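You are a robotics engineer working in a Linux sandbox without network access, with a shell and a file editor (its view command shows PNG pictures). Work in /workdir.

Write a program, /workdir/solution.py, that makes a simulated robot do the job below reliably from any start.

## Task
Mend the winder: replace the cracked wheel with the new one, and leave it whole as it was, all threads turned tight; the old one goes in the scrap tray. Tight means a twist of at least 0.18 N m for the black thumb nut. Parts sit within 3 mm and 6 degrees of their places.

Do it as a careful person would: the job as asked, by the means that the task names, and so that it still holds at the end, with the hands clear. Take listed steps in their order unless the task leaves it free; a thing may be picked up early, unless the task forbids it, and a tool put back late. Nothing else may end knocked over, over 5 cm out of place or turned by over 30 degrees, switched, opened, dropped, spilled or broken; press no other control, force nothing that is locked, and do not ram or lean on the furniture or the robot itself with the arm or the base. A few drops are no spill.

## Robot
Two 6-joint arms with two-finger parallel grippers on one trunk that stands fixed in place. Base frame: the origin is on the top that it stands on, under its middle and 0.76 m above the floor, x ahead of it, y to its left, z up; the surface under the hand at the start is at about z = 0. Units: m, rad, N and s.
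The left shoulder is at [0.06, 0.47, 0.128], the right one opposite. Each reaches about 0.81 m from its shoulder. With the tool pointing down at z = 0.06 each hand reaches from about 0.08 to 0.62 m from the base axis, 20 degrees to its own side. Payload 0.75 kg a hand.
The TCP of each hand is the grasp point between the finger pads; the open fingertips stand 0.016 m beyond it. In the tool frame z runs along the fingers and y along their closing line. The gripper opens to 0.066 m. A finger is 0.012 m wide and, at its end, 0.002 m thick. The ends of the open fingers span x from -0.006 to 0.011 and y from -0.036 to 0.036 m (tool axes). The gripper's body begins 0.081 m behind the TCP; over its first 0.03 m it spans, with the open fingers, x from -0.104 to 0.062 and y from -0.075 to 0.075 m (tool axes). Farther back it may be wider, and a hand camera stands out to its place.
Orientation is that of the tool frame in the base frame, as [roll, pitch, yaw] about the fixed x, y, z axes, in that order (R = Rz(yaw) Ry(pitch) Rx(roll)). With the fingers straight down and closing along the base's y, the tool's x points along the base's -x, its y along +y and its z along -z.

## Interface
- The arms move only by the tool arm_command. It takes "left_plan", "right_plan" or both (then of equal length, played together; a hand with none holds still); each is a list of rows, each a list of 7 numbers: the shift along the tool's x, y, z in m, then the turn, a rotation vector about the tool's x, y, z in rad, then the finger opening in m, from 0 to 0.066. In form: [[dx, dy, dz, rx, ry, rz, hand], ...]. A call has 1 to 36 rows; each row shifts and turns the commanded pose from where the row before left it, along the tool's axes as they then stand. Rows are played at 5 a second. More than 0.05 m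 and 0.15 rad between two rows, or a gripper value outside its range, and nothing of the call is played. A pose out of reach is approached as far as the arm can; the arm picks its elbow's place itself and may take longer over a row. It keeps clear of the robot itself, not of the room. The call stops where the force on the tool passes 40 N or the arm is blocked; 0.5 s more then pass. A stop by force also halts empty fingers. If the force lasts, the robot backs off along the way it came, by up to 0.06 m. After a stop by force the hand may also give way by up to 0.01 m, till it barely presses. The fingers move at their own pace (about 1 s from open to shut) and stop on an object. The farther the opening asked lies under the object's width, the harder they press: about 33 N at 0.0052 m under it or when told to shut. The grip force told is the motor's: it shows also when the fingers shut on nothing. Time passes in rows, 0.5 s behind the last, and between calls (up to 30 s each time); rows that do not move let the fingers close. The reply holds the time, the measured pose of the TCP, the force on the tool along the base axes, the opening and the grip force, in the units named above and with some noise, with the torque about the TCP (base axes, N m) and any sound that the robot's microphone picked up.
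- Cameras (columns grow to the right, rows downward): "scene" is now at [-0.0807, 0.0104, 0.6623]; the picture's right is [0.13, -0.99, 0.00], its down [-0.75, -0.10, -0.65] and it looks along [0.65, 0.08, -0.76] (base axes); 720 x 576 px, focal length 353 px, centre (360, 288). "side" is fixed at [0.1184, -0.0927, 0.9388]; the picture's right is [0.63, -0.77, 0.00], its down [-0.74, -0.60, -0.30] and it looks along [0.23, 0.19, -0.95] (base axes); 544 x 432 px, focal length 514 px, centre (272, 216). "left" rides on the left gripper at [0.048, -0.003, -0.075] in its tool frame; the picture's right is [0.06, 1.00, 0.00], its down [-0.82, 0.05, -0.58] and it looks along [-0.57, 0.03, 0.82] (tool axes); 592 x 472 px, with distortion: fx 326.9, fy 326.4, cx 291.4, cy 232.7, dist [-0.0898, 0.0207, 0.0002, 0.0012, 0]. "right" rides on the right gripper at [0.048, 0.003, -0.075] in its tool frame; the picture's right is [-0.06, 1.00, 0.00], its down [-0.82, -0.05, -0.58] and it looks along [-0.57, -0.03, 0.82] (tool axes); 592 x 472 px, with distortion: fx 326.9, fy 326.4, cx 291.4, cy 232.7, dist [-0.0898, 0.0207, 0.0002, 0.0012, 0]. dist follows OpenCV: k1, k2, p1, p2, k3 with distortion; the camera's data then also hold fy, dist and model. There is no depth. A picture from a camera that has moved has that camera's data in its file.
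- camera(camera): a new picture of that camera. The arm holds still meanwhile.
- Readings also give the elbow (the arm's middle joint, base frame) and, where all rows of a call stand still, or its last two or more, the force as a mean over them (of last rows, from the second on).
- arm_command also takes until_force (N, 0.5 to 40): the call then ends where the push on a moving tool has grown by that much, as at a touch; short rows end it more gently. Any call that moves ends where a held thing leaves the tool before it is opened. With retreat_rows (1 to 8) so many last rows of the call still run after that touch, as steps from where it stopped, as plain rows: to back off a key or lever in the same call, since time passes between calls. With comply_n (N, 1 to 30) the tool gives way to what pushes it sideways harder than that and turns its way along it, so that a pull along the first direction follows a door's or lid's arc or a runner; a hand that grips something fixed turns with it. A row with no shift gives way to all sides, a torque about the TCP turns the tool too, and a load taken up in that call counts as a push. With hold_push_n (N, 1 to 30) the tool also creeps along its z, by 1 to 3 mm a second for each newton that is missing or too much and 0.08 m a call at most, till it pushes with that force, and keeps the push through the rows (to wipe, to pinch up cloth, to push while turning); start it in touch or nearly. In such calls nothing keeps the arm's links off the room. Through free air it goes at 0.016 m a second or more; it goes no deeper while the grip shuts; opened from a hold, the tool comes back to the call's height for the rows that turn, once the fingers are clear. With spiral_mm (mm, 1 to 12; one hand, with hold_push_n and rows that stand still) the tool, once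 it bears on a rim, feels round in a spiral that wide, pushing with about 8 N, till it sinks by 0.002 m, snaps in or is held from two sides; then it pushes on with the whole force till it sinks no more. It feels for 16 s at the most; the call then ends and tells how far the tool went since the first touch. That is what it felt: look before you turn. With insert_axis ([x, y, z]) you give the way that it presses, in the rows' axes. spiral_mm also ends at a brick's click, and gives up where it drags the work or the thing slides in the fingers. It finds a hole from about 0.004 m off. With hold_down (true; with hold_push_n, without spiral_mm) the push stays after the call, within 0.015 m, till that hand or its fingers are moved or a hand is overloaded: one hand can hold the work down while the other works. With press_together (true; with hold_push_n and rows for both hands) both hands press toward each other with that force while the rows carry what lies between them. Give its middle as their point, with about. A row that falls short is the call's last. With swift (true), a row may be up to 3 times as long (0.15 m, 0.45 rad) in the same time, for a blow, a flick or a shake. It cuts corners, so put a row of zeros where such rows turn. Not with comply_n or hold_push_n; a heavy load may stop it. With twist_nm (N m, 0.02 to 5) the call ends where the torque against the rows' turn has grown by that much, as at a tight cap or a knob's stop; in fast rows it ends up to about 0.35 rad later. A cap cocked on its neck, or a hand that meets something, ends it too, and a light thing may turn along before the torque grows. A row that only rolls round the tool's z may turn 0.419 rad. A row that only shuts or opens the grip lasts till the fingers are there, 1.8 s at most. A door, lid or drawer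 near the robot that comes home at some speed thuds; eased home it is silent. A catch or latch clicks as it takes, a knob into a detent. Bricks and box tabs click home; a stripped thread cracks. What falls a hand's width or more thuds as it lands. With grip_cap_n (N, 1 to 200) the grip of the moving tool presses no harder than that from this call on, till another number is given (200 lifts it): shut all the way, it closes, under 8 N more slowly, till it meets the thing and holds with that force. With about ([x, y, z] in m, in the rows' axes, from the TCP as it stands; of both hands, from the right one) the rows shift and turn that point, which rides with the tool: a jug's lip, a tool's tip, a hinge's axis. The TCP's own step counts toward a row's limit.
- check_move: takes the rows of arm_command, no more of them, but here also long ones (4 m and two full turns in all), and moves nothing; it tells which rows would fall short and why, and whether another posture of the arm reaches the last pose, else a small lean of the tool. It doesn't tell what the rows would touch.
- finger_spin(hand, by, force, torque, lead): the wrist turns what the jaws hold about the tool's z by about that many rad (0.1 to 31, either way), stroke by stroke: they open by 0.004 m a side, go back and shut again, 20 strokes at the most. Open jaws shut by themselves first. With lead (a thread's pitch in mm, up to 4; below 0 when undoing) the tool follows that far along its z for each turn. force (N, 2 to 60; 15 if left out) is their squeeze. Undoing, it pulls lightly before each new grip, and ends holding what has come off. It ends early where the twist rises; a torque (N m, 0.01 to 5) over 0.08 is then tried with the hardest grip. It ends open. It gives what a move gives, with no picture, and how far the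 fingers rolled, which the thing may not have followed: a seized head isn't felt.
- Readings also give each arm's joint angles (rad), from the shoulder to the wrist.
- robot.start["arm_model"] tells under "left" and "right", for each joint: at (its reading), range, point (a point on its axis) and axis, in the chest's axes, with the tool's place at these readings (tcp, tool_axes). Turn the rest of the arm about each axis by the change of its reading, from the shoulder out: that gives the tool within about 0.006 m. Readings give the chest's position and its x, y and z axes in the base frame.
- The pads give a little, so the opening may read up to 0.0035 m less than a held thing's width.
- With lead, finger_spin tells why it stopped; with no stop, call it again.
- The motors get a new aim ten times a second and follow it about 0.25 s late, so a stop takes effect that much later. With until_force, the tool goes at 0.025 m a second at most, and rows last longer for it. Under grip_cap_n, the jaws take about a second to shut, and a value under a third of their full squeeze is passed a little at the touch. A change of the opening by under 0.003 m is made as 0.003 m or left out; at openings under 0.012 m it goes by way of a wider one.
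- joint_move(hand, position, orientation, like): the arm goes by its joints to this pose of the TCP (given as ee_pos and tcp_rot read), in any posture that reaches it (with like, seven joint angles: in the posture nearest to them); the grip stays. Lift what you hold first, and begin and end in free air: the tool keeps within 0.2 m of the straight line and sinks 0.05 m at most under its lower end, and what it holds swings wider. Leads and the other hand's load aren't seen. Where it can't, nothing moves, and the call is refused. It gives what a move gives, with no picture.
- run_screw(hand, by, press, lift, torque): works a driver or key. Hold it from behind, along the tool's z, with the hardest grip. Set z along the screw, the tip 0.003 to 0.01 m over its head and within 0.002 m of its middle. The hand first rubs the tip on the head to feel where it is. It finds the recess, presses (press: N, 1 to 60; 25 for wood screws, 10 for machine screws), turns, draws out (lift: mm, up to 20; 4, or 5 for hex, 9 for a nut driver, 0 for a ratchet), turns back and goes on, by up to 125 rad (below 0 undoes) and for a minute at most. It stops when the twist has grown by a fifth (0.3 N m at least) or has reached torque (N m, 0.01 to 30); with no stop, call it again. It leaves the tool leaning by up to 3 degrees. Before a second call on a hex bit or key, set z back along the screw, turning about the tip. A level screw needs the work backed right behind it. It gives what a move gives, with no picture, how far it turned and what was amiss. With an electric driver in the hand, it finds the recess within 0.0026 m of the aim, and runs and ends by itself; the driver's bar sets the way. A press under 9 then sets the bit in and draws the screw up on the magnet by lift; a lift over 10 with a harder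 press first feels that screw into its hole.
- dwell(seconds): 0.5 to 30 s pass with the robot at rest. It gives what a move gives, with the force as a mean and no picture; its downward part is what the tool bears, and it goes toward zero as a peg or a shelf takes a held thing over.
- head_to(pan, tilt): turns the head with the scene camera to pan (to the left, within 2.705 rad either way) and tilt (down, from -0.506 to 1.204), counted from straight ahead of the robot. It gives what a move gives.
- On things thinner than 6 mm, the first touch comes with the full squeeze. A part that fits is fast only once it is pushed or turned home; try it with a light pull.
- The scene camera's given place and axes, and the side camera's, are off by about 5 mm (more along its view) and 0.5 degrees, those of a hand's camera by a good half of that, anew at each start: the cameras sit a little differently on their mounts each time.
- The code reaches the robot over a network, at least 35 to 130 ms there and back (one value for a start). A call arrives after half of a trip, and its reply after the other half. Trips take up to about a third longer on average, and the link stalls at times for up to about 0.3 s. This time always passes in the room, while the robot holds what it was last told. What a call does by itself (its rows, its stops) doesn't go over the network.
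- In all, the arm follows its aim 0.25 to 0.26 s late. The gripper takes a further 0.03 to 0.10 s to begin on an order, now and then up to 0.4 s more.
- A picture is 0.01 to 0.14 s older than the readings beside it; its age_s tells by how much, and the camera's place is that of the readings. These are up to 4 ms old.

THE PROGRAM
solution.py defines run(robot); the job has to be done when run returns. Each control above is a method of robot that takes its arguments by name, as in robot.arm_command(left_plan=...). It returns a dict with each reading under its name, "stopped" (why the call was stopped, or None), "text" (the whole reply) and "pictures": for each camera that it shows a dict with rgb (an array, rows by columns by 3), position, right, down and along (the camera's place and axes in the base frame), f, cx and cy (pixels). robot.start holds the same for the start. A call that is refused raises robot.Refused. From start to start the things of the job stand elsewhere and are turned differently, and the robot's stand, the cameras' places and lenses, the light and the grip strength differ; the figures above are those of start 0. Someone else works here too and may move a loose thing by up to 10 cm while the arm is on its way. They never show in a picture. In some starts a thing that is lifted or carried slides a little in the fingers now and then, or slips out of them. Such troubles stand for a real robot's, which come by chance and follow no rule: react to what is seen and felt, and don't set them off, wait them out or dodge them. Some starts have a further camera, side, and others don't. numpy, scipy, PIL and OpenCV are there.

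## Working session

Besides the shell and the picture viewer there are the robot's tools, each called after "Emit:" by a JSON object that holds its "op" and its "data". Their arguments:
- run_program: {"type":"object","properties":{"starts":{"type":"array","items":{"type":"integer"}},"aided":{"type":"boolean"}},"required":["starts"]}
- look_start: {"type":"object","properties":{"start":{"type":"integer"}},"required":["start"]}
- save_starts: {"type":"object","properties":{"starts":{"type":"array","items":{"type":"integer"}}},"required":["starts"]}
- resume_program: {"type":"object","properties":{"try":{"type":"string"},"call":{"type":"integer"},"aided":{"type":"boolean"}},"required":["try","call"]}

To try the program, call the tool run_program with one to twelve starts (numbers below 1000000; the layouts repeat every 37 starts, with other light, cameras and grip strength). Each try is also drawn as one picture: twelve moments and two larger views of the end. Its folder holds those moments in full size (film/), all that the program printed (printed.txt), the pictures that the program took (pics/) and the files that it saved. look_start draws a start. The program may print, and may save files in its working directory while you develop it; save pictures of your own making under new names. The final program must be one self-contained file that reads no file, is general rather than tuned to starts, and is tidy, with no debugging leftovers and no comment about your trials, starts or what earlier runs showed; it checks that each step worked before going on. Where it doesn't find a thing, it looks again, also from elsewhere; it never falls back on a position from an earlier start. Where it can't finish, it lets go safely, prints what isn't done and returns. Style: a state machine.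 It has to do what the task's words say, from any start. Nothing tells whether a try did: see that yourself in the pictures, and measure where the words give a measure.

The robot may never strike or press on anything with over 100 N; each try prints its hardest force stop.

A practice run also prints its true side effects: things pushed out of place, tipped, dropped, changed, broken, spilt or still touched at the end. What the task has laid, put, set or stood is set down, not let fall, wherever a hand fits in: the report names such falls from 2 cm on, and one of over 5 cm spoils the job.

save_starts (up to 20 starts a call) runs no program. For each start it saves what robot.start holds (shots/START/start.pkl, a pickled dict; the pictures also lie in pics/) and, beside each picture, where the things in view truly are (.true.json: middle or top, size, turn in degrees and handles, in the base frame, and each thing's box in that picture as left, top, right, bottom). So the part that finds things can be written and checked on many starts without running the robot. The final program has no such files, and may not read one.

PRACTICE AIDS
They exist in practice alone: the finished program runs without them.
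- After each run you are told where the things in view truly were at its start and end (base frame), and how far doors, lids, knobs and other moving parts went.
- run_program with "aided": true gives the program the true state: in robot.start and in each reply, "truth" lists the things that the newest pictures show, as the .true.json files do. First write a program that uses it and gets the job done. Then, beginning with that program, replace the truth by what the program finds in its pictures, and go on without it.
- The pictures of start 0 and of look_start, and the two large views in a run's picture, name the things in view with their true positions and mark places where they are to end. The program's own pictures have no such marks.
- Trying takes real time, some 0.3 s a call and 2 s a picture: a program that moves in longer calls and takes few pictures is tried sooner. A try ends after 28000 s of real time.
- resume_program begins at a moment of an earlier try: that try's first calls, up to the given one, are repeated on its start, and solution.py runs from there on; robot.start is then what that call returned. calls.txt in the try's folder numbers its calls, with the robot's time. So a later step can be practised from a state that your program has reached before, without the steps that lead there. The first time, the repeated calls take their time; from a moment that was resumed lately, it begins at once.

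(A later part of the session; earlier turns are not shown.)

```bash
cd /workdir; cat src/a_geom.py src/b_model.py src/c_vision.py
```

```text
"""Replace the cracked wheel of the bobbin winder.

Lengths are millimetres. Places are kept in the winder's frame: the origin lies on the table
under the wheel's axle, x runs along the bridge, y toward the crank wheel and z up.
"""
import math
from copy import copy
from itertools import product

import cv2
import numpy as np
from numpy.linalg import inv, norm
from scipy.linalg import block_diag
from scipy.ndimage import gaussian_filter
from scipy.spatial.transform import Rotation


class Trouble(Exception):
    """A step did not work."""


# ---------------------------------------------------------------- poses

def pose(shift=(0, 0, 0), turn=(0, 0, 0)):
    T = np.eye(4)
    T[:3, :3] = cv2.Rodrigues(np.array(turn, float))[0]
    T[:3, 3] = shift
    return T


def turn_of(T):
    return Rotation.from_matrix(T[:3, :3]).as_rotvec()


def log(T):
    return np.r_[T[:3, 3], turn_of(T)]


def apply(T, points):
    return np.asarray(points, float) @ T[:3, :3].T + T[:3, 3]


def level(x, y, z, yaw=0.0):
    return pose((x, y, z), (0, 0, yaw))


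def raised(T, by):
    return level(0, 0, by) @ T


def yaw_of(T):
    return math.atan2(-T[0, 1], T[1, 1])


def tilt_of(T):
    return math.acos(np.clip(T[2, 2], -1, 1))


def upright(T):
    """T, with a slight tilt taken for none."""
    return level(*T[:3, 3], yaw_of(T)) if tilt_of(T) < ASKEW else T


def wrap(angle, period=2 * math.pi):
    return (angle + period / 2) % period - period / 2


def nearest_rotation(columns):
    U, _, V = np.linalg.svd(np.array(columns, float).T)
    return U @ V


def spread(*sigmas):
    return np.diag(np.hstack(sigmas).astype(float) ** 2)


def turned(doubt, T):
    """A pose's covariance, given along the outer axes, along those of T."""
    axes = np.kron(np.eye(2), T[:3, :3])
    return axes.T @ doubt @ axes


DOWN = np.diag([-1.0, 1.0, -1.0, 1.0])
ASKEW = 0.07


# ---------------------------------------------------------------- shapes

COLOURS = dict(green=(39, 74, 47), beige=(88, 86, 69), cream=(114, 115, 101), steel=(72, 78, 84),
               brass=(80, 58, 12), teal=(17, 78, 84), white=(140, 146, 146), black=(27, 29, 31),
               brown=(52, 38, 30), blue=(15, 36, 76), red=(92, 25, 18), wood=(78, 60, 40),
               table=(75, 66, 52), hole=(10, 9, 8))


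class Solid:
    """An upright prism: a rectangle of half sides `half`, rounded out by r.

    `glint` is how far a shining rim may shift its outline in a picture.
    """

    def __init__(self, colour, at, z, r, half=(0, 0), bevel=0.0, foot=0.0, glint=0.0, traced=True):
        self.name, self.colour, self.glint, self.traced = colour, COLOURS[colour], glint, traced
        self.at, self.z, self.r, self.half = at, z, r, half
        self.box = np.c_[at + np.outer((-1, 1), np.add(half, r)), z]
        angle = (np.arange(64) + 0.5) * math.pi / 32
        ring = np.c_[np.cos(angle), np.sin(angle)]
        rings = ((z[0], r - foot), (z[0] + foot, r), (z[1] - bevel, r), (z[1], r - bevel))
        self.points = np.vstack([np.c_[at + np.sign(ring) * half + radius * ring, np.full(64, h)]
                                 for h, radius in rings])

    def depth(self, origin, rays):
        """Where each ray first meets the solid (inf where it misses)."""
        ends = (self.box[:, None] - origin) / np.where(rays == 0, 1e-9, rays)
        near, far = ends.min(0).max(1), ends.max(0).min(1)
        t = np.linspace(near, far, 9)
        x, y = (np.maximum(np.abs(origin[i] + t * rays[:, i] - self.at[i]) - self.half[i], 0)
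                for i in (0, 1))
        return np.where((x * x + y * y < self.r ** 2) & (t > 0) & (near < far), t, np.inf).min(0)

    def distance(self, points):
        """How far each point lies beside the solid (inf for points above it)."""
        out = np.abs(points[..., :2] - self.at) - self.half
        beside = norm(np.maximum(out, 0), axis=-1) + np.minimum(out.max(-1), 0) - self.r
        return np.where(points[..., 2] < self.z[1], beside, np.inf)


O = (0, 0)
BOARD_Z = 9.0
STUD_X, STUD_TOP, AXLE_TOP = 41.0, 73.0, 59.0
BOARD = [Solid('beige', O, (0, BOARD_Z), 8, (116, 246), traced=False),
         *[Solid('wood', (90, y), (BOARD_Z, 23), 1, (18, 3), traced=False) for y in (-30, 30)],
         Solid('steel', (-46, -185), (BOARD_Z, 25), 2.5, traced=False),
         Solid('table', O, (-1, 0), 2000, traced=False)]
WINDER = [
    Solid('green', O, (13, 23.2), 19.2, (35.8, 90.8), bevel=3),
    Solid('cream', (0, 60.9), (24.7, 37.8), 40, bevel=1.2, foot=1.2),
    Solid('brown', (2, 91), (37, 67), 8, traced=False),
    Solid('brass', (0, -32.9), (26, 39.5), 12, bevel=1, traced=False),
    Solid('brass', (0, -32.9), (39, 50), 6, traced=False),
    Solid('teal', (0, -32.9), (50, 60.5), 10, traced=False),
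    Solid('steel', (0, -32.9), (61, 62), 10.15),
    Solid('teal', (0, -88), (26, 64), 12.4, traced=False),
    Solid('white', (0, -88), (64.2, 65.75), 12.45),
    Solid('teal', (0, -88), (65.75, 65.85), 11),
    Solid('white', (0, -88), (65.85, 65.95), 4.9),
    *[Solid('green', (x, 0), (23, 52), 7, traced=False) for x in (-STUD_X, STUD_X)],
    *[Solid('steel', (x, 0), (52, STUD_TOP + 1.5), 3, traced=False) for x in (-STUD_X, STUD_X)],
    Solid('brass', O, (23, 26), 7, traced=False),
    Solid('steel', O, (26, AXLE_TOP), 3, traced=False)]
NUT = [Solid('black', O, (4.2, 14.2), 13.47, bevel=0.8), Solid('black', O, (0, 4.2), 7.5),
       Solid('hole', O, (14.2, 14.3), 2.9), Solid('hole', O, (-0.1, 0), 2.9)]
BRIDGE = [Solid('steel', O, (0, 7.8), 10.1, (43.3, 0), bevel=0.5, glint=0.5),
          *[Solid('black', (x, 0), (7.8, 7.9), 3.7) for x in (-STUD_X, 0, STUD_X)]]
TRAY = [Solid('blue', O, (0, 20.5), 8, (47, 42))]
TRAY_SHELL = [Solid('blue', O, (0, 4.5), 8, (47, 42)),
              *[Solid('blue', (x, 0), (0, 22), 1.5, (0, 46)) for x in (-53.5, 53.5)],
              *[Solid('blue', (0, y), (0, 22), 1.5, (51, 0)) for y in (-48.5, 48.5)]]


def wheel(colour):
    return [Solid(colour, O, (0, 11), 20, bevel=2, foot=2), Solid('white', O, (11, 25), 9, bevel=0.5),
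            Solid('black', O, (25, 25.1), 3.1)]


# One finger's outline toward the hand camera, in the tool frame, from the pad's plane outward.
FINGER = np.array([(19, 28, -39), (13.3, 14.9, -10), (7.94, 2.55, 17.3), (7.94, 0, 17.3),
                   (-1.82, 0, 17.3), (-10.7, 2.2, -10), (-20, 4.5, -39)])
TIP = 16.5
TIPS = (0, 0, TIP)


def hand_hull(gap):
    """Points on both fingers and on the gripper's body, with a margin, in the tool frame."""
    fingers = [(x, side * (gap / 2 + out), TIP - h) for h in range(0, 80, 4) for side in (-1, 1)
               for x in np.linspace(-2 - 0.33 * h, 8 + 0.2 * h, 3) for out in (0, 2.55 + 0.45 * h)]
    body = [(x, y, z) for y in np.linspace(-75, 75, 11)
            for x, z in [(x, -74) for x in np.linspace(-108, 66, 12)] + [(-108, -95), (66, -95), (66, -115)]]
    return np.array(fingers + body)

# ---------------------------------------------------------------- pictures

def evened(rgb):
    """Colours with most of their brightness taken out, so that glints and shadows count for little."""
    return rgb * 100 / (rgb.mean(-1, keepdims=True) + 20)


class View:
    """A picture with its lens; `place` and `eye` are the camera's pose in the base's and the winder's frame."""

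    def __init__(self, picture):
        self.rgb = picture['rgb'].astype(np.float32)
        self.f = np.array([picture['f'], picture.get('fy', picture['f'])])
        self.centre = np.array([picture['cx'], picture['cy']])
        self.dist = np.array(picture.get('dist', np.zeros(5)), float)
        self.place = pose(np.array(picture['position']) * 1000)
        self.place[:3, :3] = nearest_rotation([picture[k] for k in ('right', 'down', 'along')])
        self.free, self.eye = np.ones(self.rgb.shape[:2], np.uint8), None

    def pixels(self, points):
        x, y = (points[:, :2] / np.maximum(points[:, 2:], 1e-3)).T
        k1, k2, p1, p2, k3 = self.dist
        r = np.minimum(x * x + y * y, 2.5)
        gain = 1 + r * (k1 + r * (k2 + r * k3))
        return np.c_[x * gain + 2 * p1 * x * y + p2 * (r + 2 * x * x),
                     y * gain + 2 * p2 * x * y + p1 * (r + 2 * y * y)] * self.f + self.centre

    def rays(self, pixels):
        rays = np.c_[(pixels - self.centre) / self.f, np.ones(len(pixels))]
        for _ in range(5):
            rays[:, :2] += (pixels - self.pixels(rays)) / self.f
        return rays

    def usable(self, pixels):
        height, width = self.free.shape
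        u, v = np.moveaxis(np.round(pixels).astype(int), -1, 0)
        inside = (u >= 2) & (v >= 2) & (u < width - 2) & (v < height - 2)
        return inside & (self.free[np.clip(v, 0, height - 1), np.clip(u, 0, width - 1)] > 0)

    def colours(self, pixels, image=None):
        grid = pixels.reshape(len(pixels), -1, 2).astype(np.float32)
        out = cv2.remap(self.rgb if image is None else image, grid, None, cv2.INTER_LINEAR,
                        borderMode=cv2.BORDER_REPLICATE)
        return out.reshape(pixels.shape[:-1] + (3,))

    def mask_fingers(self, tool, gap):
        """Leave the fingers out of all later searches; `tool` is their pose before the camera."""
        height, width = self.free.shape
        for side in (1, -1):
            rim = self.pixels(apply(tool, (FINGER[1:6] + (0, gap / 2, 0)) * (1, side, 1)))
            border = width * (0.5 + side)
            out, down = rim[0] - rim[1], rim[-1] - rim[-2]
            shoulder = rim[1] + out * (216 - rim[1, 1]) / out[1]
            polygon = [(border, 216), shoulder, *rim[1:], rim[-1] + down * height / down[1], (border, height)]
            cv2.fillPoly(self.free, [np.round(polygon).astype(np.int32)], 0)
        self.free = cv2.erode(self.free, np.ones((3, 3), np.uint8))


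class Edges:
    """Points on a body's outline in a view, with their pixels, outward normals and expected colour step.

    `frame` takes the poses of the body into the camera's frame.
    """

    def __init__(self, view, frame, points, pixels, normals, steps, glints=0.0):
        self.view, self.frame, self.points, self.pixels, self.normals = view, frame, points, pixels, normals
        self.glints = np.broadcast_to(glints, len(points))
        steps = steps - 0.8 * steps.mean(1, keepdims=True)
        self.steps = steps / norm(steps, axis=1, keepdims=True)

    def __len__(self):
        return len(self.points)

    def search(self, reach):
        """How far along each normal the step lies, and how strong it is."""
        along = np.arange(-reach - 3, reach + 3.01, 0.5)
        across = self.normals[:, ::-1] * (-1, 1)
        grid = (self.pixels[:, None, None] + along[:, None, None] * self.normals[:, None, None]
                + np.array([-1.5, 0, 1.5])[:, None] * across[:, None, None])
        colours = self.view.colours(grid).mean(2)
        profile = np.einsum('nsc,nc->ns', evened(colours) if self.glints.any() else colours, self.steps)
        x = np.arange(-6, 7) / 2
        kernel = -x * np.exp(-x * x / 2)
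        slope = np.lib.stride_tricks.sliding_window_view(profile, 13, axis=1) @ kernel
        slope *= self.view.usable(grid[:, 6:-6, 1]) * 2 / np.abs(kernel).sum()
        along = along[6:-6]
        best = (slope * np.exp(-0.3 * (along / reach) ** 2)).argmax(1)
        j = np.clip(best, 1, len(along) - 2)
        a, b, c = (slope[np.arange(len(j)), j + k] for k in (-1, 0, 1))
        return along[j] + np.clip((a - c) / np.minimum(a - 2 * b + c, -1e-6) / 4, -0.5, 0.5), b * (j == best)

    def moved(self, T):
        """How far each point moves along its normal with the body at pose T, and the Jacobian of that."""
        T = self.frame @ T
        seen = apply(T, self.points)
        pixels = self.view.pixels(seen)
        slope = np.stack([((self.view.pixels(seen + 0.01 * axis) - pixels) * self.normals).sum(1) / 0.01
                          for axis in np.eye(3)], 1) @ T[:3, :3]
        return np.c_[((pixels - self.pixels) * self.normals).sum(1), slope, np.cross(self.points, slope), self.glints]


def trace(view, T, points, tangents):
    pixels = view.pixels(apply(T, points))
    way = view.pixels(apply(T, points + 0.01 * tangents / norm(tangents, axis=1, keepdims=True))) - pixels
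    return pixels, way[:, ::-1] * (1, -1) / np.maximum(norm(way, axis=1, keepdims=True), 1e-9)


def outline(view, eye, solids, place, others, spacing):
    """The silhouette of `solids` at `place` that a camera at `eye` sees among (solids, place) pairs."""
    T = inv(eye) @ place
    owner, points, tangents = [np.zeros(0, int)], [np.zeros((0, 3))], [np.zeros((0, 3))]
    for k, solid in enumerate(solids):
        seen = apply(T, solid.points)
        if not solid.traced or seen[:, 2].min() < 10:
            continue
        flat = seen[:, :2] / seen[:, 2:] * view.f
        a = cv2.convexHull(flat.astype(np.float32), returnPoints=False)[:, 0]
        b = np.roll(a, -1)
        length = np.r_[0, np.cumsum(norm(flat[b] - flat[a], axis=1))]
        count = int(np.clip(length[-1] / spacing, 12, 400))
        at = (np.arange(count) + 0.5) * length[-1] / count
        i = np.searchsorted(length, at) - 1
        way = solid.points[b[i]] - solid.points[a[i]]
        owner.append(np.full(count, k))
        points.append(solid.points[a[i]] + way * ((at - length[i]) / np.diff(length)[i])[:, None])
        tangents.append(way)
    owner, points, tangents = np.hstack(owner), np.vstack(points), np.vstack(tangents)
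    pixels, normals = trace(view, T, points, tangents)
    seen = apply(T, points)
    keep = (view.usable(pixels + 3 * normals) & view.usable(pixels - 3 * normals)
            & (np.abs(seen[:, :2]).max(1) < 1.3 * seen[:, 2]))
    owner, points, pixels, normals, depth = (v[keep] for v in (owner, points, pixels, normals, seen[:, 2]))
    n = np.arange(len(owner))
    rays = view.rays(np.vstack([pixels - 2 * normals, pixels + 3 * normals]))
    hits, colours = [], []
    for group, at in [(solids, place), *others]:
        camera = inv(at) @ eye
        hits += [solid.depth(camera[:3, 3], rays @ camera[:3, :3].T) for solid in group]
        colours += [solid.colour for solid in group]
    hits = np.array(hits)
    hits[owner, n] = np.minimum(hits[owner, n], depth + 0.5)
    hits[owner, n + len(n)] = np.inf
    inner, outer = hits.argmin(0).reshape(2, -1)
    behind = hits.min(0)[len(n):]
    inside, outside = (np.array(colours, float)[k] for k in (inner, outer))
    keep = (inner == owner) & np.isfinite(behind) & (behind > depth - 2.5) & (np.abs(inside - outside).max(1) > 15)
    glints = np.array([solid.glint for solid in solids])[owner] * view.f[0] / depth
    steps = evened(inside) - evened(outside) if glints[keep].any() else inside - outside
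    return Edges(view, inv(eye), *(v[keep] for v in (points, pixels, normals, steps, glints)))


def finger_edges(view, T, gap):
    """The outline of the fingers, with the tool at pose T before the camera."""
    points, tangents = [], []
    for side in (1, -1):
        rim = (FINGER + (0, gap / 2, 0)) * (1, side, 1)
        for k, first, count in ((1, 0.3, 20), (3, 0.2, 8), (4, 0.1, 14)):
            way = rim[k + 1] - rim[k]
            points.append(rim[k] + np.linspace(first, 0.85, count)[:, None] * way)
            tangents.append(np.tile(-side * way, (count, 1)))
    points = np.vstack(points)
    return Edges(view, np.eye(4), points, *trace(view, T, points, np.vstack(tangents)), -np.ones((len(points), 3)))


class Fit:
    """A body's pose, drawn from a guess onto the edges in one or more pictures.

    `count` of the `total` points of its outlines were found there, which is their `share`.
    """

    def __init__(self, outlines, guess, doubt, reaches, start=None):
        self.pose, self.doubt = guess if start is None else start, doubt
        prior, glint = block_diag(inv(doubt), 1), 0.0
        for reach in reaches:
            self.edges = [edges for edges in outlines(self.pose) if len(edges)]
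            self.total, self.count, self.share = sum(map(len, self.edges)), 0, 0.0
            if self.total < 10:
                return
            offset, strength = np.hstack([edges.search(reach) for edges in self.edges])
            trust = np.clip(strength / 6, 0, 1) ** 2 * (strength > 2) / 1.5 ** 2
            for k in range(6):
                moved = np.vstack([edges.moved(self.pose) for edges in self.edges])
                J = moved[:, 1:]
                miss = offset - moved[:, 0] - glint * J[:, 6]
                weight = trust / (1 + (miss / max(0.8, reach * 0.65 ** k)) ** 2) ** 2
                left = inv(J.T @ (J * weight[:, None]) + prior)
                step = left @ (J.T @ (weight * miss) + prior @ np.r_[log(inv(self.pose) @ guess), -glint])
                self.pose, self.doubt, glint = self.pose @ pose(step[:3], step[3:6]), left[:6, :6], glint + step[6]
            self.good = (np.abs(miss) < 1.2 + J[:, 6]) & (strength > 2)
            self.count, self.share = int(self.good.sum()), self.good.mean()


def best_fit(fits):
    return max(fits, key=lambda fit: fit.count)


def rough_poses(edges, guess, doubt, count=4):
    """The poses round `guess` that lay its edges best onto the picture, from a coarse search."""
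    if len(edges) < 10:
        return [guess]
    view, root = edges.view, np.linalg.cholesky(doubt)
    moves = np.stack([view.pixels(apply(edges.frame @ guess @ pose(way[:3], way[3:]), edges.points)) - edges.pixels
                      for way in root.T / 1000], -1) * 1000
    _, sizes, ways = np.linalg.svd(moves.reshape(-1, 6) / math.sqrt(len(edges)), full_matrices=False)
    steps = [np.arange(-n, n + 1) * 5.0 for n in np.minimum(0.7 * sizes[:3], (20, 20, 8)).astype(int)]
    cells = np.stack(np.meshgrid(*steps), -1).reshape(-1, 3)
    draws = cells / sizes[:3] @ ways[:3]
    soft = cv2.GaussianBlur(view.rgb, (0, 0), 2.5)
    inner, outer = ((edges.pixels + k * edges.normals)[:, None] + draws @ moves.transpose(0, 2, 1) for k in (-5, 5))
    score = np.einsum('nsc,nc->ns', view.colours(inner, soft) - view.colours(outer, soft), edges.steps)
    score = (np.clip(score, -15, 15) * view.usable(inner) * view.usable(outer)).sum(0)
    poses = []
    for _ in range(count):
        best = score.argmax()
        poses.append(guess @ pose(*np.split(root @ draws[best], 2)))
        score[norm(cells - cells[best], axis=1) < 12] = -np.inf
    return poses


# Each colour's hue as log(red / green) and log(blue / green), and how far it may stray.
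HUES = dict(green=(-0.62, -0.38, 0.25), red=(1.25, -0.28, 0.4), blue=(-0.72, 0.7, 0.35),
            brown=(0.36, -0.25, 0.14), beige=(0.04, -0.2, 0.12), steel=(-0.08, 0.07, 0.13),
            black=(-0.08, 0.07, 0.4))


class Chart:
    """A picture redrawn as seen from above round `centre`, on the plane at height z or on a stack of them."""
    CELL = 2.0

    def __init__(self, view, eye, centre, half, z):
        self.eye, self.xy = eye, self.grid(half) + centre[:2]
        self.cells = np.stack(np.broadcast_arrays(*self.xy.transpose(2, 0, 1), np.array(z)[..., None, None]), -1)
        seen = apply(inv(eye), self.cells)
        pixels = view.pixels(seen.reshape(-1, 3)).reshape(seen[..., :2].shape)
        self.valid = (view.usable(pixels) & (np.abs(seen[..., :2]).max(-1) < 1.3 * seen[..., 2])).astype(np.float32)
        rgb = view.colours(pixels, cv2.GaussianBlur(view.rgb, (0, 0), 0.7)) + 1
        self.light = rgb.mean(-1)
        self.hue = np.log(rgb[..., ::2] / rgb[..., 1:2])
        self.board_light = np.median(self.light)

    def beside(self, solid, place):
        return solid.distance(apply(inv(place), np.dstack([self.xy, np.zeros(self.xy.shape[:2])])))

    def balance(self, place):
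        """Judge hue and brightness against the work board, which lies at `place`."""
        board = (self.beside(BOARD[0], place) < 0) & (self.beside(WINDER[0], np.eye(4)) > 10) & (self.valid > 0)
        board &= norm(self.hue - HUES['beige'][:2], axis=-1) < 0.25
        if board.sum() > 300:
            self.hue -= np.median(self.hue[board], 0) - HUES['beige'][:2]
            self.board_light = np.median(self.light[board])
        return self

    def grid(self, half):
        steps = np.arange(-int(half / self.CELL), int(half / self.CELL) + 1) * self.CELL
        return np.stack(np.meshgrid(steps, steps, indexing='ij'), -1)

    def likeness(self, colour, leeway=1.0):
        *hue, stray = HUES[colour]
        like = np.exp(-0.5 * (norm(self.hue - hue, axis=-1) / stray / leeway) ** 4)
        shade = self.light / self.board_light
        like *= np.clip((0.75 - shade) / 0.25 if colour == 'black' else (shade - 0.15) / 0.15, 0, 1)
        return (like * self.valid).astype(np.float32)

    def mean(self, image, mask):
        total, seen = (cv2.filter2D(v, -1, mask.astype(np.float32), borderType=cv2.BORDER_CONSTANT)
                       for v in (image, self.valid))
        return total / np.maximum(seen, 0.5 * mask.sum())

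    def matches(self, solids, yaws, least=0.3):
        """The x, y and yaw of the best places for the first solid, with the second standing on it."""
        body = solids[0]
        like = self.likeness(body.name)
        cells = self.grid(body.r + norm(body.half) + 10)
        scores = []
        for yaw in yaws:
            points = np.dstack([cells @ level(0, 0, 0, yaw)[:2, :2], np.full(cells.shape[:2], body.z[1] - 0.01)])
            beside = body.distance(points)
            covered = np.any([solid.distance(points) < 0 for solid in solids[1:2]], 0)
            scores.append(self.mean(like, (beside < 0) & ~covered)
                          - self.mean(like, ((beside > 1) & (beside < 9)) | covered))
        best, turn = np.max(scores, 0), np.argmax(scores, 0)
        found = []
        while best.max() > least and len(found) < 6:
            cell = np.unravel_index(best.argmax(), best.shape)
            found.append((*self.xy[cell], yaws[turn[cell]]))
            best[norm(self.xy - self.xy[cell], axis=2) < 1.5 * body.r + norm(body.half)] = 0
        return found


def carve(charts, solids, attitudes):
    """Poses in which the first solid covers its colour in all these stacks of charts, with little round about."""
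    body, cap = solids[0], solids[:2][-1]
    likes = [chart.likeness(body.name) for chart in charts]
    shared = (sum(likes) / np.maximum(sum(chart.valid for chart in charts), 2.5)) ** 2
    peaks = gaussian_filter(shared, 2) - gaussian_filter(shared, 7)
    cells = np.argwhere(np.indices(peaks.shape).sum(0) % 3 == 0)
    cells = cells[np.argsort(-peaks[tuple(cells.T)])]
    pad = math.ceil(norm(body.box[1] + 8) / Chart.CELL)
    likes = [np.pad(gaussian_filter(like, 0.7), pad) for like in likes]
    strides = np.array(likes[0].strides) // likes[0].itemsize
    middle = np.array([0, 0, np.mean(body.z)])
    points = np.random.default_rng(0).uniform(-1, 1, (3000, 3)) * (body.box[1] - middle + 8)
    out = np.maximum(body.distance(points * (1, 1, 0)), np.abs(points[:, 2]) - np.ptp(body.z) / 2)
    inner, outer = points[out < 0][:60], points[(out > 2) & (out < 7)][:120]

    def contrast(near, centre, T):
        total = 0
        for chart, like in zip(charts, likes):
            eye = apply(inv(T), chart.eye[:3, 3] - centre)
            for sign, group, cover in ((1, inner, cap), (-1, outer, body)):
                if cover is not body or sign < 0:
                    group = group[np.isinf(cover.depth(eye + middle, group - eye))]
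                offsets = np.round(apply(T, group) / Chart.CELL).astype(int) @ strides[[1, 2, 0]]
                total += sign * like.ravel()[((near + pad) @ strides)[:, None] + offsets].sum(1) / max(len(group), 1)
        return total

    poses = []
    for _ in range(5):
        centres = charts[0].cells[tuple(cells.T)]
        here = norm((centres - centres[0]) * (1, 1, 0.5), axis=1) < body.box[1, 0]
        scores = np.array([contrast(cells[here][:700], centres[0], T) for T in attitudes])
        order = np.argsort(-scores.max(1))
        poses += [pose(centres[here][scores[k].argmax()]) @ attitudes[k] @ pose(-middle)
                  for k in {*order[:3], next(k for k in order if tilt_of(attitudes[k]) < ASKEW)}]
        cells = cells[~here]
    return poses
```

```bash
cd /workdir; cat src/d_arm.py src/e_parts.py
```

```text
# ---------------------------------------------------------------- arms

JOINTS = [0, 1, 3, 4, 5, 6]
SHOULDER, ELBOW, WRIST, ROLL = 1, 2, [3, 4], 5
# This bend only draws the wrist toward the shoulder. A stretched arm holds it loosely.
BEND = np.array([0, -0.47, 1, 0, -0.53, 0])


class Chain:
    """An arm's kinematics as its motors read them, in the base frame."""

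    def __init__(self, start, side):
        model = start['arm_model'][side]
        chest = np.array(start['chest position']) * 1000
        self.rest = np.array(model['at'])[JOINTS]
        self.limits = np.array(model['range'])[JOINTS]
        self.limits[WRIST[1], 0] = 0.3  # a straight wrist is singular
        self.points = np.array(model['point'])[JOINTS] * 1000 + chest
        self.axes = np.array(model['axis'])[JOINTS]
        self.axes /= norm(self.axes, axis=1, keepdims=True)
        self.tool = pose(np.array(model['tcp']) * 1000 + chest)
        self.tool[:3, :3] = nearest_rotation(model['tool_axes'])
        self.roll_sense = float(np.sign(self.axes[ROLL] @ self.tool[:3, 2]))

    def forward(self, q):
        """The tool's pose and its Jacobian."""
        T, points, axes = np.eye(4), [], []
        for point, axis, angle in zip(self.points, self.axes, q - self.rest):
            points.append(apply(T, point))
            axes.append(T[:3, :3] @ axis)
            joint = pose(turn=axis * angle)
            joint[:3, 3] = point - joint[:3, :3] @ point
            T = T @ joint
        T = T @ self.tool
        return T, np.vstack([np.cross(axes, T[:3, 3] - points).T, np.array(axes).T])

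    def inverse(self, goal, q):
        q = np.array(q, float)
        scale = np.array([1, 1, 1, 200, 200, 200.0])
        for _ in range(40):
            T, J = self.forward(q)
            miss = np.r_[goal[:3, 3] - T[:3, 3], turn_of(goal @ inv(T))] * scale
            if norm(miss) < 0.005:
                return q
            J = J * scale[:, None]
            step = np.linalg.solve(J.T @ J + 4 * np.eye(6), J.T @ miss)
            q += step * min(1, 0.3 / np.abs(step).max())
        raise Trouble('a pose is out of reach')

    def slack(self, path):
        """How near each joint comes to one of its ends along `path`."""
        return np.minimum(path - self.limits[:, 0], self.limits[:, 1] - path).min(0)


class Arm:
    """An arm that learns where its tool truly is and how its joints stick.

    `errors` holds the joints' zero offsets, the camera's offset on its mount, the winder's place
    in the base frame and a remainder that is only valid near the present posture.
    """
    OFFSETS, MOUNT, WINDER, LOCAL = slice(0, 6), slice(6, 12), slice(12, 16), slice(16, 22)
    LOCAL_DOUBT = spread([0.5] * 3, [0.002] * 3)

    def __init__(self, robot, side):
        self.robot, self.side, self.chain = robot, side, Chain(robot.start, side)
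        self.errors = np.zeros(22)
        self.doubt = spread([0.02, 0.015, 0.02, 0.05, 0.05, 0.05], [3] * 3, [0.005] * 3,
                            [0] * 4, np.sqrt(np.diag(self.LOCAL_DOUBT)))
        self.q, self.calibrated, self.fingers_known = None, False, False
        self.read(robot.start)
        self.aim, self.command = self.q.copy(), self.chain.forward(self.q)[0]
        self.opening = 66
        self.mount = inv(self.chain.forward(self.q)[0]) @ View(robot.start['pictures'][side]).place
        self.friction = np.array([[0, -13, 4, 2, -2, 0], [2, 20, 5, 2, 2, 3]]) * 1e-3
        self.friction_doubt = spread([0.005] * 6, [0.003] * 6)

    # ---- where the tool is

    def read(self, reply):
        self.reply = reply
        self.gap = reply[self.side + '_finger_gap'] * 1000
        q = np.array(reply[self.side + '_joint angles'])[JOINTS]
        T, J = self.chain.forward(q)
        turn = Rotation.from_euler('xyz', reply[self.side + '_tcp_rot']) * Rotation.from_matrix(T[:3, :3]).inv()
        miss = np.r_[np.array(reply[self.side + '_ee_pos']) * 1000 - T[:3, 3], turn.as_rotvec()]
        weight = 1 / np.array([0.12] * 3 + [0.001] * 3)
        q += np.linalg.lstsq(np.vstack([J * weight[:, None], np.eye(6) / 0.0005]),
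                             np.r_[miss * weight, np.zeros(6)], rcond=None)[0]
        if self.q is not None:
            travel = np.abs(q - self.q) @ [1, 1, 0.5, 0.5, 0.5, 0.1]
            self.forget(math.exp(-0.05 - travel / 0.3))
        self.q = q

    def forget(self, keep):
        self.errors[self.LOCAL] *= keep
        self.doubt[self.LOCAL] *= keep
        self.doubt[:, self.LOCAL] *= keep
        self.doubt[self.LOCAL, self.LOCAL] += (1 - keep ** 2) * self.LOCAL_DOUBT

    def assume_winder(self, place):
        self.errors[self.WINDER] = *place[:2, 3], 0, yaw_of(place)
        self.doubt[self.WINDER], self.doubt[:, self.WINDER] = 0, 0
        self.doubt[self.WINDER, self.WINDER] = spread([10, 10, 2, 0.03])
        self.calibrated = False

    def doubt_winder(self, by):
        self.doubt[self.WINDER, self.WINDER] += spread([by, by, 0, by / 100])

    def from_base(self, T):
        return inv(level(*self.errors[self.WINDER])) @ T

    def shoulder(self):
        return self.from_base(pose(self.chain.points[SHOULDER]))[:2, 3]

    def span(self, place):
        return norm(place[:2, 3] - self.shoulder())

    def roll_for(self, goal):
        """About where the wrist's roll stands at an upright tool pose."""
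        def twist(T):
            x, y = T[:2, 3] - self.shoulder()
            return math.atan2(y, x) - yaw_of(T)
        return wrap(self.q[ROLL] + self.chain.roll_sense * (twist(goal) - twist(self.tool())))

    def tool(self, q=None, errors=None):
        e = self.errors if errors is None else errors
        T = self.chain.forward((self.q if q is None else q) + e[self.OFFSETS])[0]
        T[:3, :3] = pose(turn=e[self.LOCAL][3:])[:3, :3] @ T[:3, :3]
        T[:3, 3] += e[self.LOCAL][:3]
        return inv(level(*e[self.WINDER])) @ T

    def height(self, point=TIPS):
        return apply(self.tool(), point)[2]

    def lens(self, errors=None):
        """The camera's pose in the tool frame."""
        e = (self.errors if errors is None else errors)[self.MOUNT]
        return self.mount @ pose(e[:3], e[3:])

    def eye(self, errors=None):
        return self.tool(errors=errors) @ self.lens(errors)

    def joints_for(self, goal, near=None):
        e = self.errors
        T = level(*e[self.WINDER]) @ goal
        T[:3, :3] = pose(turn=-e[self.LOCAL][3:])[:3, :3] @ T[:3, :3]
        T[:3, 3] -= e[self.LOCAL][:3]
        return self.chain.inverse(T, (self.q if near is None else near) + e[self.OFFSETS]) - e[self.OFFSETS]

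    def expect(self, model):
        """The pose that `model` makes of the errors, its Jacobian and its covariance."""
        T = model(self.errors)
        G = np.stack([log(inv(T) @ model(self.errors + 1e-4 * axis)) / 1e-4 for axis in np.eye(22)], 1)
        return T, G, G @ self.doubt @ G.T

    def learn(self, expected, fit):
        T, G, S = expected
        gain = self.doubt @ G.T @ inv(S)
        self.errors = self.errors + gain @ log(inv(T) @ fit.pose)
        self.doubt = self.doubt - gain @ (S - fit.doubt) @ gain.T
        self.doubt = (self.doubt + self.doubt.T) / 2

    def picture(self):
        return View(self.robot.camera(camera=self.side)['pictures'][self.side])

    # ---- moving

    def rows_to(self, aim):
        """Rows that take the command straight to the joints `aim`."""
        step = log(inv(self.command) @ self.chain.forward(aim)[0])
        n = max(1, math.ceil(norm(step[:3]) / 25), math.ceil(norm(step[3:]) / 0.14))
        self.aim = np.array(aim)
        return [self.row(step[:3] / n @ pose(turn=step[3:] * k / n)[:3, :3], step[3:] / n) for k in range(n)]

    def rows_rolling(self, by):
        """Rows that roll the tool clockwise, as seen from above."""
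        n = max(1, math.ceil(abs(by) / 0.41))
        self.aim[ROLL] += self.chain.roll_sense * by
        return [self.row(turn=(0, 0, by / n)) for _ in range(n)]

    def roll(self):
        return self.chain.roll_sense * self.aim[ROLL]

    def row(self, shift=(0, 0, 0), turn=(0, 0, 0)):
        self.command = self.command @ pose(shift, turn)
        return [*(float(v) / 1000 for v in shift), *map(float, turn), self.opening / 1000]

    def rows_still(self, count=1, opening=None):
        if opening is not None:
            self.opening = opening
        return [self.row()] * count

    def play(self, rows):
        for k in range(0, len(rows), 36):
            self.read(self.robot.arm_command(**{self.side + '_plan': rows[k:k + 36]}))
            if self.reply['stopped']:
                self.lose_aim()
                raise Trouble(f"the {self.side} arm was stopped: {self.reply['stopped']}")

    def lose_aim(self):
        """After a call that moved the command in its own way."""
        self.aim, self.command = self.q.copy(), self.chain.forward(self.q)[0]
        self.friction_doubt += spread([0.005] * 6, [0] * 6)

    def follow(self, path, free=True, relax=True):
        """Lead the joints along `path`, each ahead by its friction; in free air, learn that friction."""
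        sag, drag = self.friction
        rows, way, before, start = [], np.zeros(6), self.q, self.q
        for q in path:
            now = np.where(np.abs(q - before) > 3e-4, np.sign(q - before), 0)
            start = np.where(now * way < 0, before, start)
            way, before = np.where(now, now, way), np.where(now, q, before)
            rows += self.rows_to(q + sag + way * drag)
        lead = self.aim.copy()
        rows += self.rows_still(2)
        self.play(rows + (self.rows_to(path[-1] + sag) if relax else []))
        travel = np.minimum(0.3, np.abs(path[-1] - start))
        self.friction_doubt += spread(0.0005 + 0.005 * travel, [0.0004] * 6)
        self.friction_doubt[:6, :6] += np.outer(BEND, BEND) * (0.001 + 0.03 * travel[[SHOULDER, ELBOW]].max()) ** 2
        if free:
            moved = self.q - start
            way = np.where(np.abs(moved) > 0.003, np.sign(moved), way)
            H = np.c_[np.eye(6), np.diag(way)]
            surprise = lead - self.q - H @ self.friction.ravel()
            slid = (way != 0) & ((moved * way > 0.002) | (surprise * way > 0))
            noise = spread(np.where(np.abs(surprise) > 0.08, 10, np.where(slid, 0.0018, 0.01)))
            noise += np.outer(BEND, BEND) * 0.006 ** 2
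            gain = self.friction_doubt @ H.T @ inv(H @ self.friction_doubt @ H.T + noise)
            self.friction = self.friction + (gain @ surprise).reshape(2, 6)
            self.friction[1] = np.maximum(self.friction[1], 0.0005)
            self.friction_doubt -= gain @ H @ self.friction_doubt

    def line(self, goal, step=20.0):
        """Joint positions along the straight line to `goal`, rolling the way the wrist can."""
        T = self.tool()
        turn = wrap(yaw_of(goal) - yaw_of(T))
        straight = self.roll_for(pose(goal[:3, 3] - T[:3, 3]) @ T)
        straight = self.q[ROLL] + wrap(straight - self.q[ROLL])
        if abs(straight - self.chain.roll_sense * turn) > self.chain.limits[ROLL, 1] - 0.1:
            turn -= math.copysign(2 * math.pi, turn)
        lean = turn_of(inv(level(0, 0, 0, turn) @ T) @ goal)
        shift = goal[:3, 3] - T[:3, 3]
        n = max(1, math.ceil(norm(shift) / step), math.ceil((abs(turn) + norm(lean)) / 0.12))
        path = [self.q]
        for k in np.arange(1, n + 1) / n:
            between = level(0, 0, 0, k * turn) @ T @ pose(turn=k * lean)
            between[:3, 3] = T[:3, 3] + k * shift
            path.append(self.joints_for(between, path[-1]))
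        if np.any(self.chain.slack(path) < np.minimum(self.chain.slack([self.q]) - 0.1, 0)):
            raise Trouble('a joint would pass its end')
        return path[1:]

    def can_reach(self, goal, above):
        """Whether the arm gets to `goal` and `above` it with something to spare."""
        outward = (goal[:2, 3] - self.shoulder()) / self.span(goal)
        try:
            path = self.line(level(*(10 * outward), above) @ goal, 100)
            path.append(self.joints_for(goal, path[-1]))
        except Trouble:
            return False
        return self.chain.slack(path).min() > 0.1

    def move(self, goal, step=20.0, free=True):
        self.follow(self.line(goal, step), free)

    def reach(self, goal, within=2.0, tries=4, step=20.0):
        for _ in range(tries):
            self.move(goal, step)
            if norm(self.tool()[:3, 3] - goal[:3, 3]) < within:
                return

    def grip(self, opening):
        self.play(self.rows_still(3, opening))

    def twist(self):
        """The torque that resists a clockwise roll."""
        return -self.chain.forward(self.q)[0][:3, 2] @ self.reply[self.side + '_ft_torque']

    def rows_bearing(self, load=0.0):
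        """Rows after which the arm only carries itself, or with `load` leans down on its shoulder."""
        aim = self.q + self.friction[0]
        aim[SHOULDER] += load
        return self.rows_to(aim)

    def swing(self, point, z):
        """The joints after the shoulder alone has brought `point` of the tool to the height z."""
        q, nudge = self.q.copy(), np.eye(6)[SHOULDER] * 1e-3
        for _ in range(4):
            now = apply(self.tool(q), point)[2]
            q += nudge * (z - now) / (apply(self.tool(q + nudge), point)[2] - now)
        return q

    def miss(self, goal, point):
        """How far beside its place in `goal` the shoulder alone would bring `point` of the tool."""
        target = apply(goal, point)
        return (target - apply(self.tool(self.swing(point, target[2])), point))[:2]

    def wrist_for(self, point, shift):
        """The change of the two wrist joints that moves `point` of the tool sideways by `shift`."""
        here = apply(self.tool(), point)
        J = np.stack([apply(self.tool(self.q + np.eye(6)[j] * 1e-3), point) - here for j in WRIST], 1)
        change = np.zeros(6)
        change[WRIST] = np.linalg.lstsq(J[:2] / 1e-3, shift, rcond=None)[0]
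        return change

    def line_up(self, goal, point, height, within=1.0):
        """Stop `height` over `goal`, so that the shoulder alone takes `point` of the tool onto it.

        Sticking joints cannot make small steps, so a joint that is off is drawn back and sent anew.
        """
        z = apply(goal, point)[2]
        wanted = self.joints_for(goal)
        nudge = np.eye(6)[SHOULDER] * 1e-3
        wanted += nudge * height / (apply(self.tool(wanted + nudge), point)[2] - z)
        if np.abs(wanted - self.q).max() > 0.04:
            self.move(self.tool(wanted), step=10)
        for k in range(14):
            miss = self.miss(goal, point)
            off = wanted - self.q
            if abs(off[ELBOW]) < 0.04:
                off -= off[ELBOW] * BEND
            coarse = np.abs(off) > [0.005, 1, 0.001, 0.018, 0.02, 0.008]
            coarse[SHOULDER] = not -3 < self.height(point) - z - height < 6
            if not coarse.any():
                if norm(miss) < within * (1 + k / 14):
                    return
                off = self.wrist_for(point, miss)
                coarse = np.abs(off) > 0.35 * np.abs(off).max()
            end = self.q + off * coarse
            run_up = np.where(coarse & (np.abs(off) < 0.012), end - 0.016 * np.sign(off), (self.q + end) / 2)
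            self.follow([run_up, run_up, (run_up + end) / 2, end])

    def sink(self, point, z, press=0.0):
        """Lower `point` of the tool to z with the shoulder alone; `press` aims that much lower."""
        end = self.swing(point, z - press)
        n = max(2, math.ceil(abs(end[SHOULDER] - self.q[SHOULDER]) / 0.006))
        self.follow([self.q + (end - self.q) * k / n for k in range(1, n + 1)], free=not press, relax=not press)
        return self.height(point)

    def settle(self, z, within, tries):
        """Bring the fingertips to the height z, aiming beyond it while they fall short; returns their miss."""
        beyond, miss = 0.0, self.height() - z
        for k in range(tries):
            if abs(miss) <= within * (1 + k / 10):
                break
            before, miss = miss, self.sink(TIPS, z - beyond) - z
            beyond = np.clip(beyond + 0.4 * miss, -6, 6) if miss * before > 0 else 0.0
        return miss

    def rub(self, point, target, radius):
        """Keep pressing and rub `point` of the tool round in circles that drift toward `target`."""
        miss = (target - apply(self.tool(), point))[:2]
        middle = self.aim.copy()
        middle[WRIST] = (self.q + self.friction[0] + self.wrist_for(point, np.clip(1.5 * miss, -4, 4)))[WRIST]
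        rows = []
        for angle in np.arange(16) * math.pi / 4:
            rows += self.rows_to(middle + self.wrist_for(point, radius * np.array([np.cos(angle), np.sin(angle)])))
        self.play(rows + self.rows_to(middle) + self.rows_still())
        return self.height(point)


# ---------------------------------------------------------------- parts

PITCH, THREAD = 1.0, 6.0
# The attitudes in which the tool may set a part down.
LEANS = [DOWN @ pose(turn=(side, ahead, 0)) for side in (-0.5, -0.25, 0, 0.25, 0.5)
         for ahead in np.arange(-10, 11) * 0.085]


class Part:
    """A loose part: its seat in the winder, how it is gripped and where it is now.

    It goes onto its seat over a pin that ends at the height `pin`. Standing upright, it is taken with
    the fingertips `grip` over its foot; `jaws` is the fingers' gap on it and round it.
    """

    def __init__(self, name, solids, seat=None, pin=0, grip=0, jaws=(0, 0), shell=None):
        self.name, self.solids, self.shell = name, solids, shell or solids
        self.seat, self.pin, self.grip, self.jaws = seat, pin, grip, jaws
        self.round = not any(solids[0].half)
        self.points = np.vstack([solid.points[::4] for solid in solids])
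        self.put(None)
        self.lost = True

    def put(self, place, seated=False):
        """From now on it lies at `place`, and `held` is its pose in the tool frame for the next grip."""
        self.place, self.seated, self.lost, self.arm = place, seated, False, None
        self.held = pose((0.0 if seated and self.solids is NUT else 2.0, 0, TIP + self.grip)) @ DOWN
        self.width, self.opening = self.jaws

    def pose(self):
        return self.arm.tool() @ self.held if self.arm else self.place

    def tool_at(self, place):
        return place @ inv(self.held)

    def heights(self, place):
        return apply(place, self.points)[:, 2]

    def turn_frame(self, place):
        """Take `place`, which differs only by the part's symmetry, as its pose from now on."""
        self.seat, self.place = self.seat @ inv(self.place) @ place, place

    def on_seat(self, place, play=2.2):
        off = inv(self.seat) @ place
        return (norm(off[:2, 3]) < 3 and -4 < off[2, 3] < play and tilt_of(off) < 0.25
                and (self.round or abs(wrap(yaw_of(off), math.pi)) < 0.06))

    def attitudes(self):
        """The ways it may lie, but for those with its first solid merely turned over."""
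        if self.round:
            angles = [(0, 0, 0), *product(np.arange(16) * math.pi / 8, np.arange(1, 6) * 0.3, [0])]
        else:
            angles = product(np.arange(18) * math.pi / 18, np.arange(-4, 5) * 0.15, (-0.5, 0, 0.5, math.pi / 2))
        return [pose(turn=Rotation.from_euler('ZYX', each).as_rotvec()) for each in angles]

    def holds(self):
        """Every grip by two opposite faces: its weakness, the tool's pose in the part's frame and its width."""
        steps = np.arange(24) * math.pi / 12
        for solid, leans in zip(self.solids, (steps, [math.pi])):
            if solid.r < 8:
                continue
            if self.round:
                sides, shifts = [((0, 0, angle), 2 * solid.r) for angle in steps], [0]
            else:
                sides = [((angle, 0, 0), (2 * solid.r, np.ptp(solid.z))[k % 2]) for k, angle in enumerate(steps[::6])]
                shifts = (-40, -20, 0, 20, 40)
            for (side, width), shift, lean, depth in product(sides, shifts, leans, (4.6, 2.8, 1.5)):
                tool = pose((shift, 0, np.mean(solid.z)), side) @ pose(turn=(0, lean, 0)) @ pose((-3, 0, depth - TIP))
                yield abs(shift) / 60 + 1.5 / depth, tool, width - 1.2

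    def righting(self, held):
        """For each of LEANS, how poor a way it is to set the part down from this hold."""
        leans = np.array(LEANS)[:, 2, :3]
        up = leans @ held[:3, 2]
        tilt = np.arccos(np.clip(up if self.round else np.abs(up), -1, 1))
        return 5 * np.maximum(tilt - 0.05, 0) + np.arccos(np.minimum(-leans[:, 2], 1))
```

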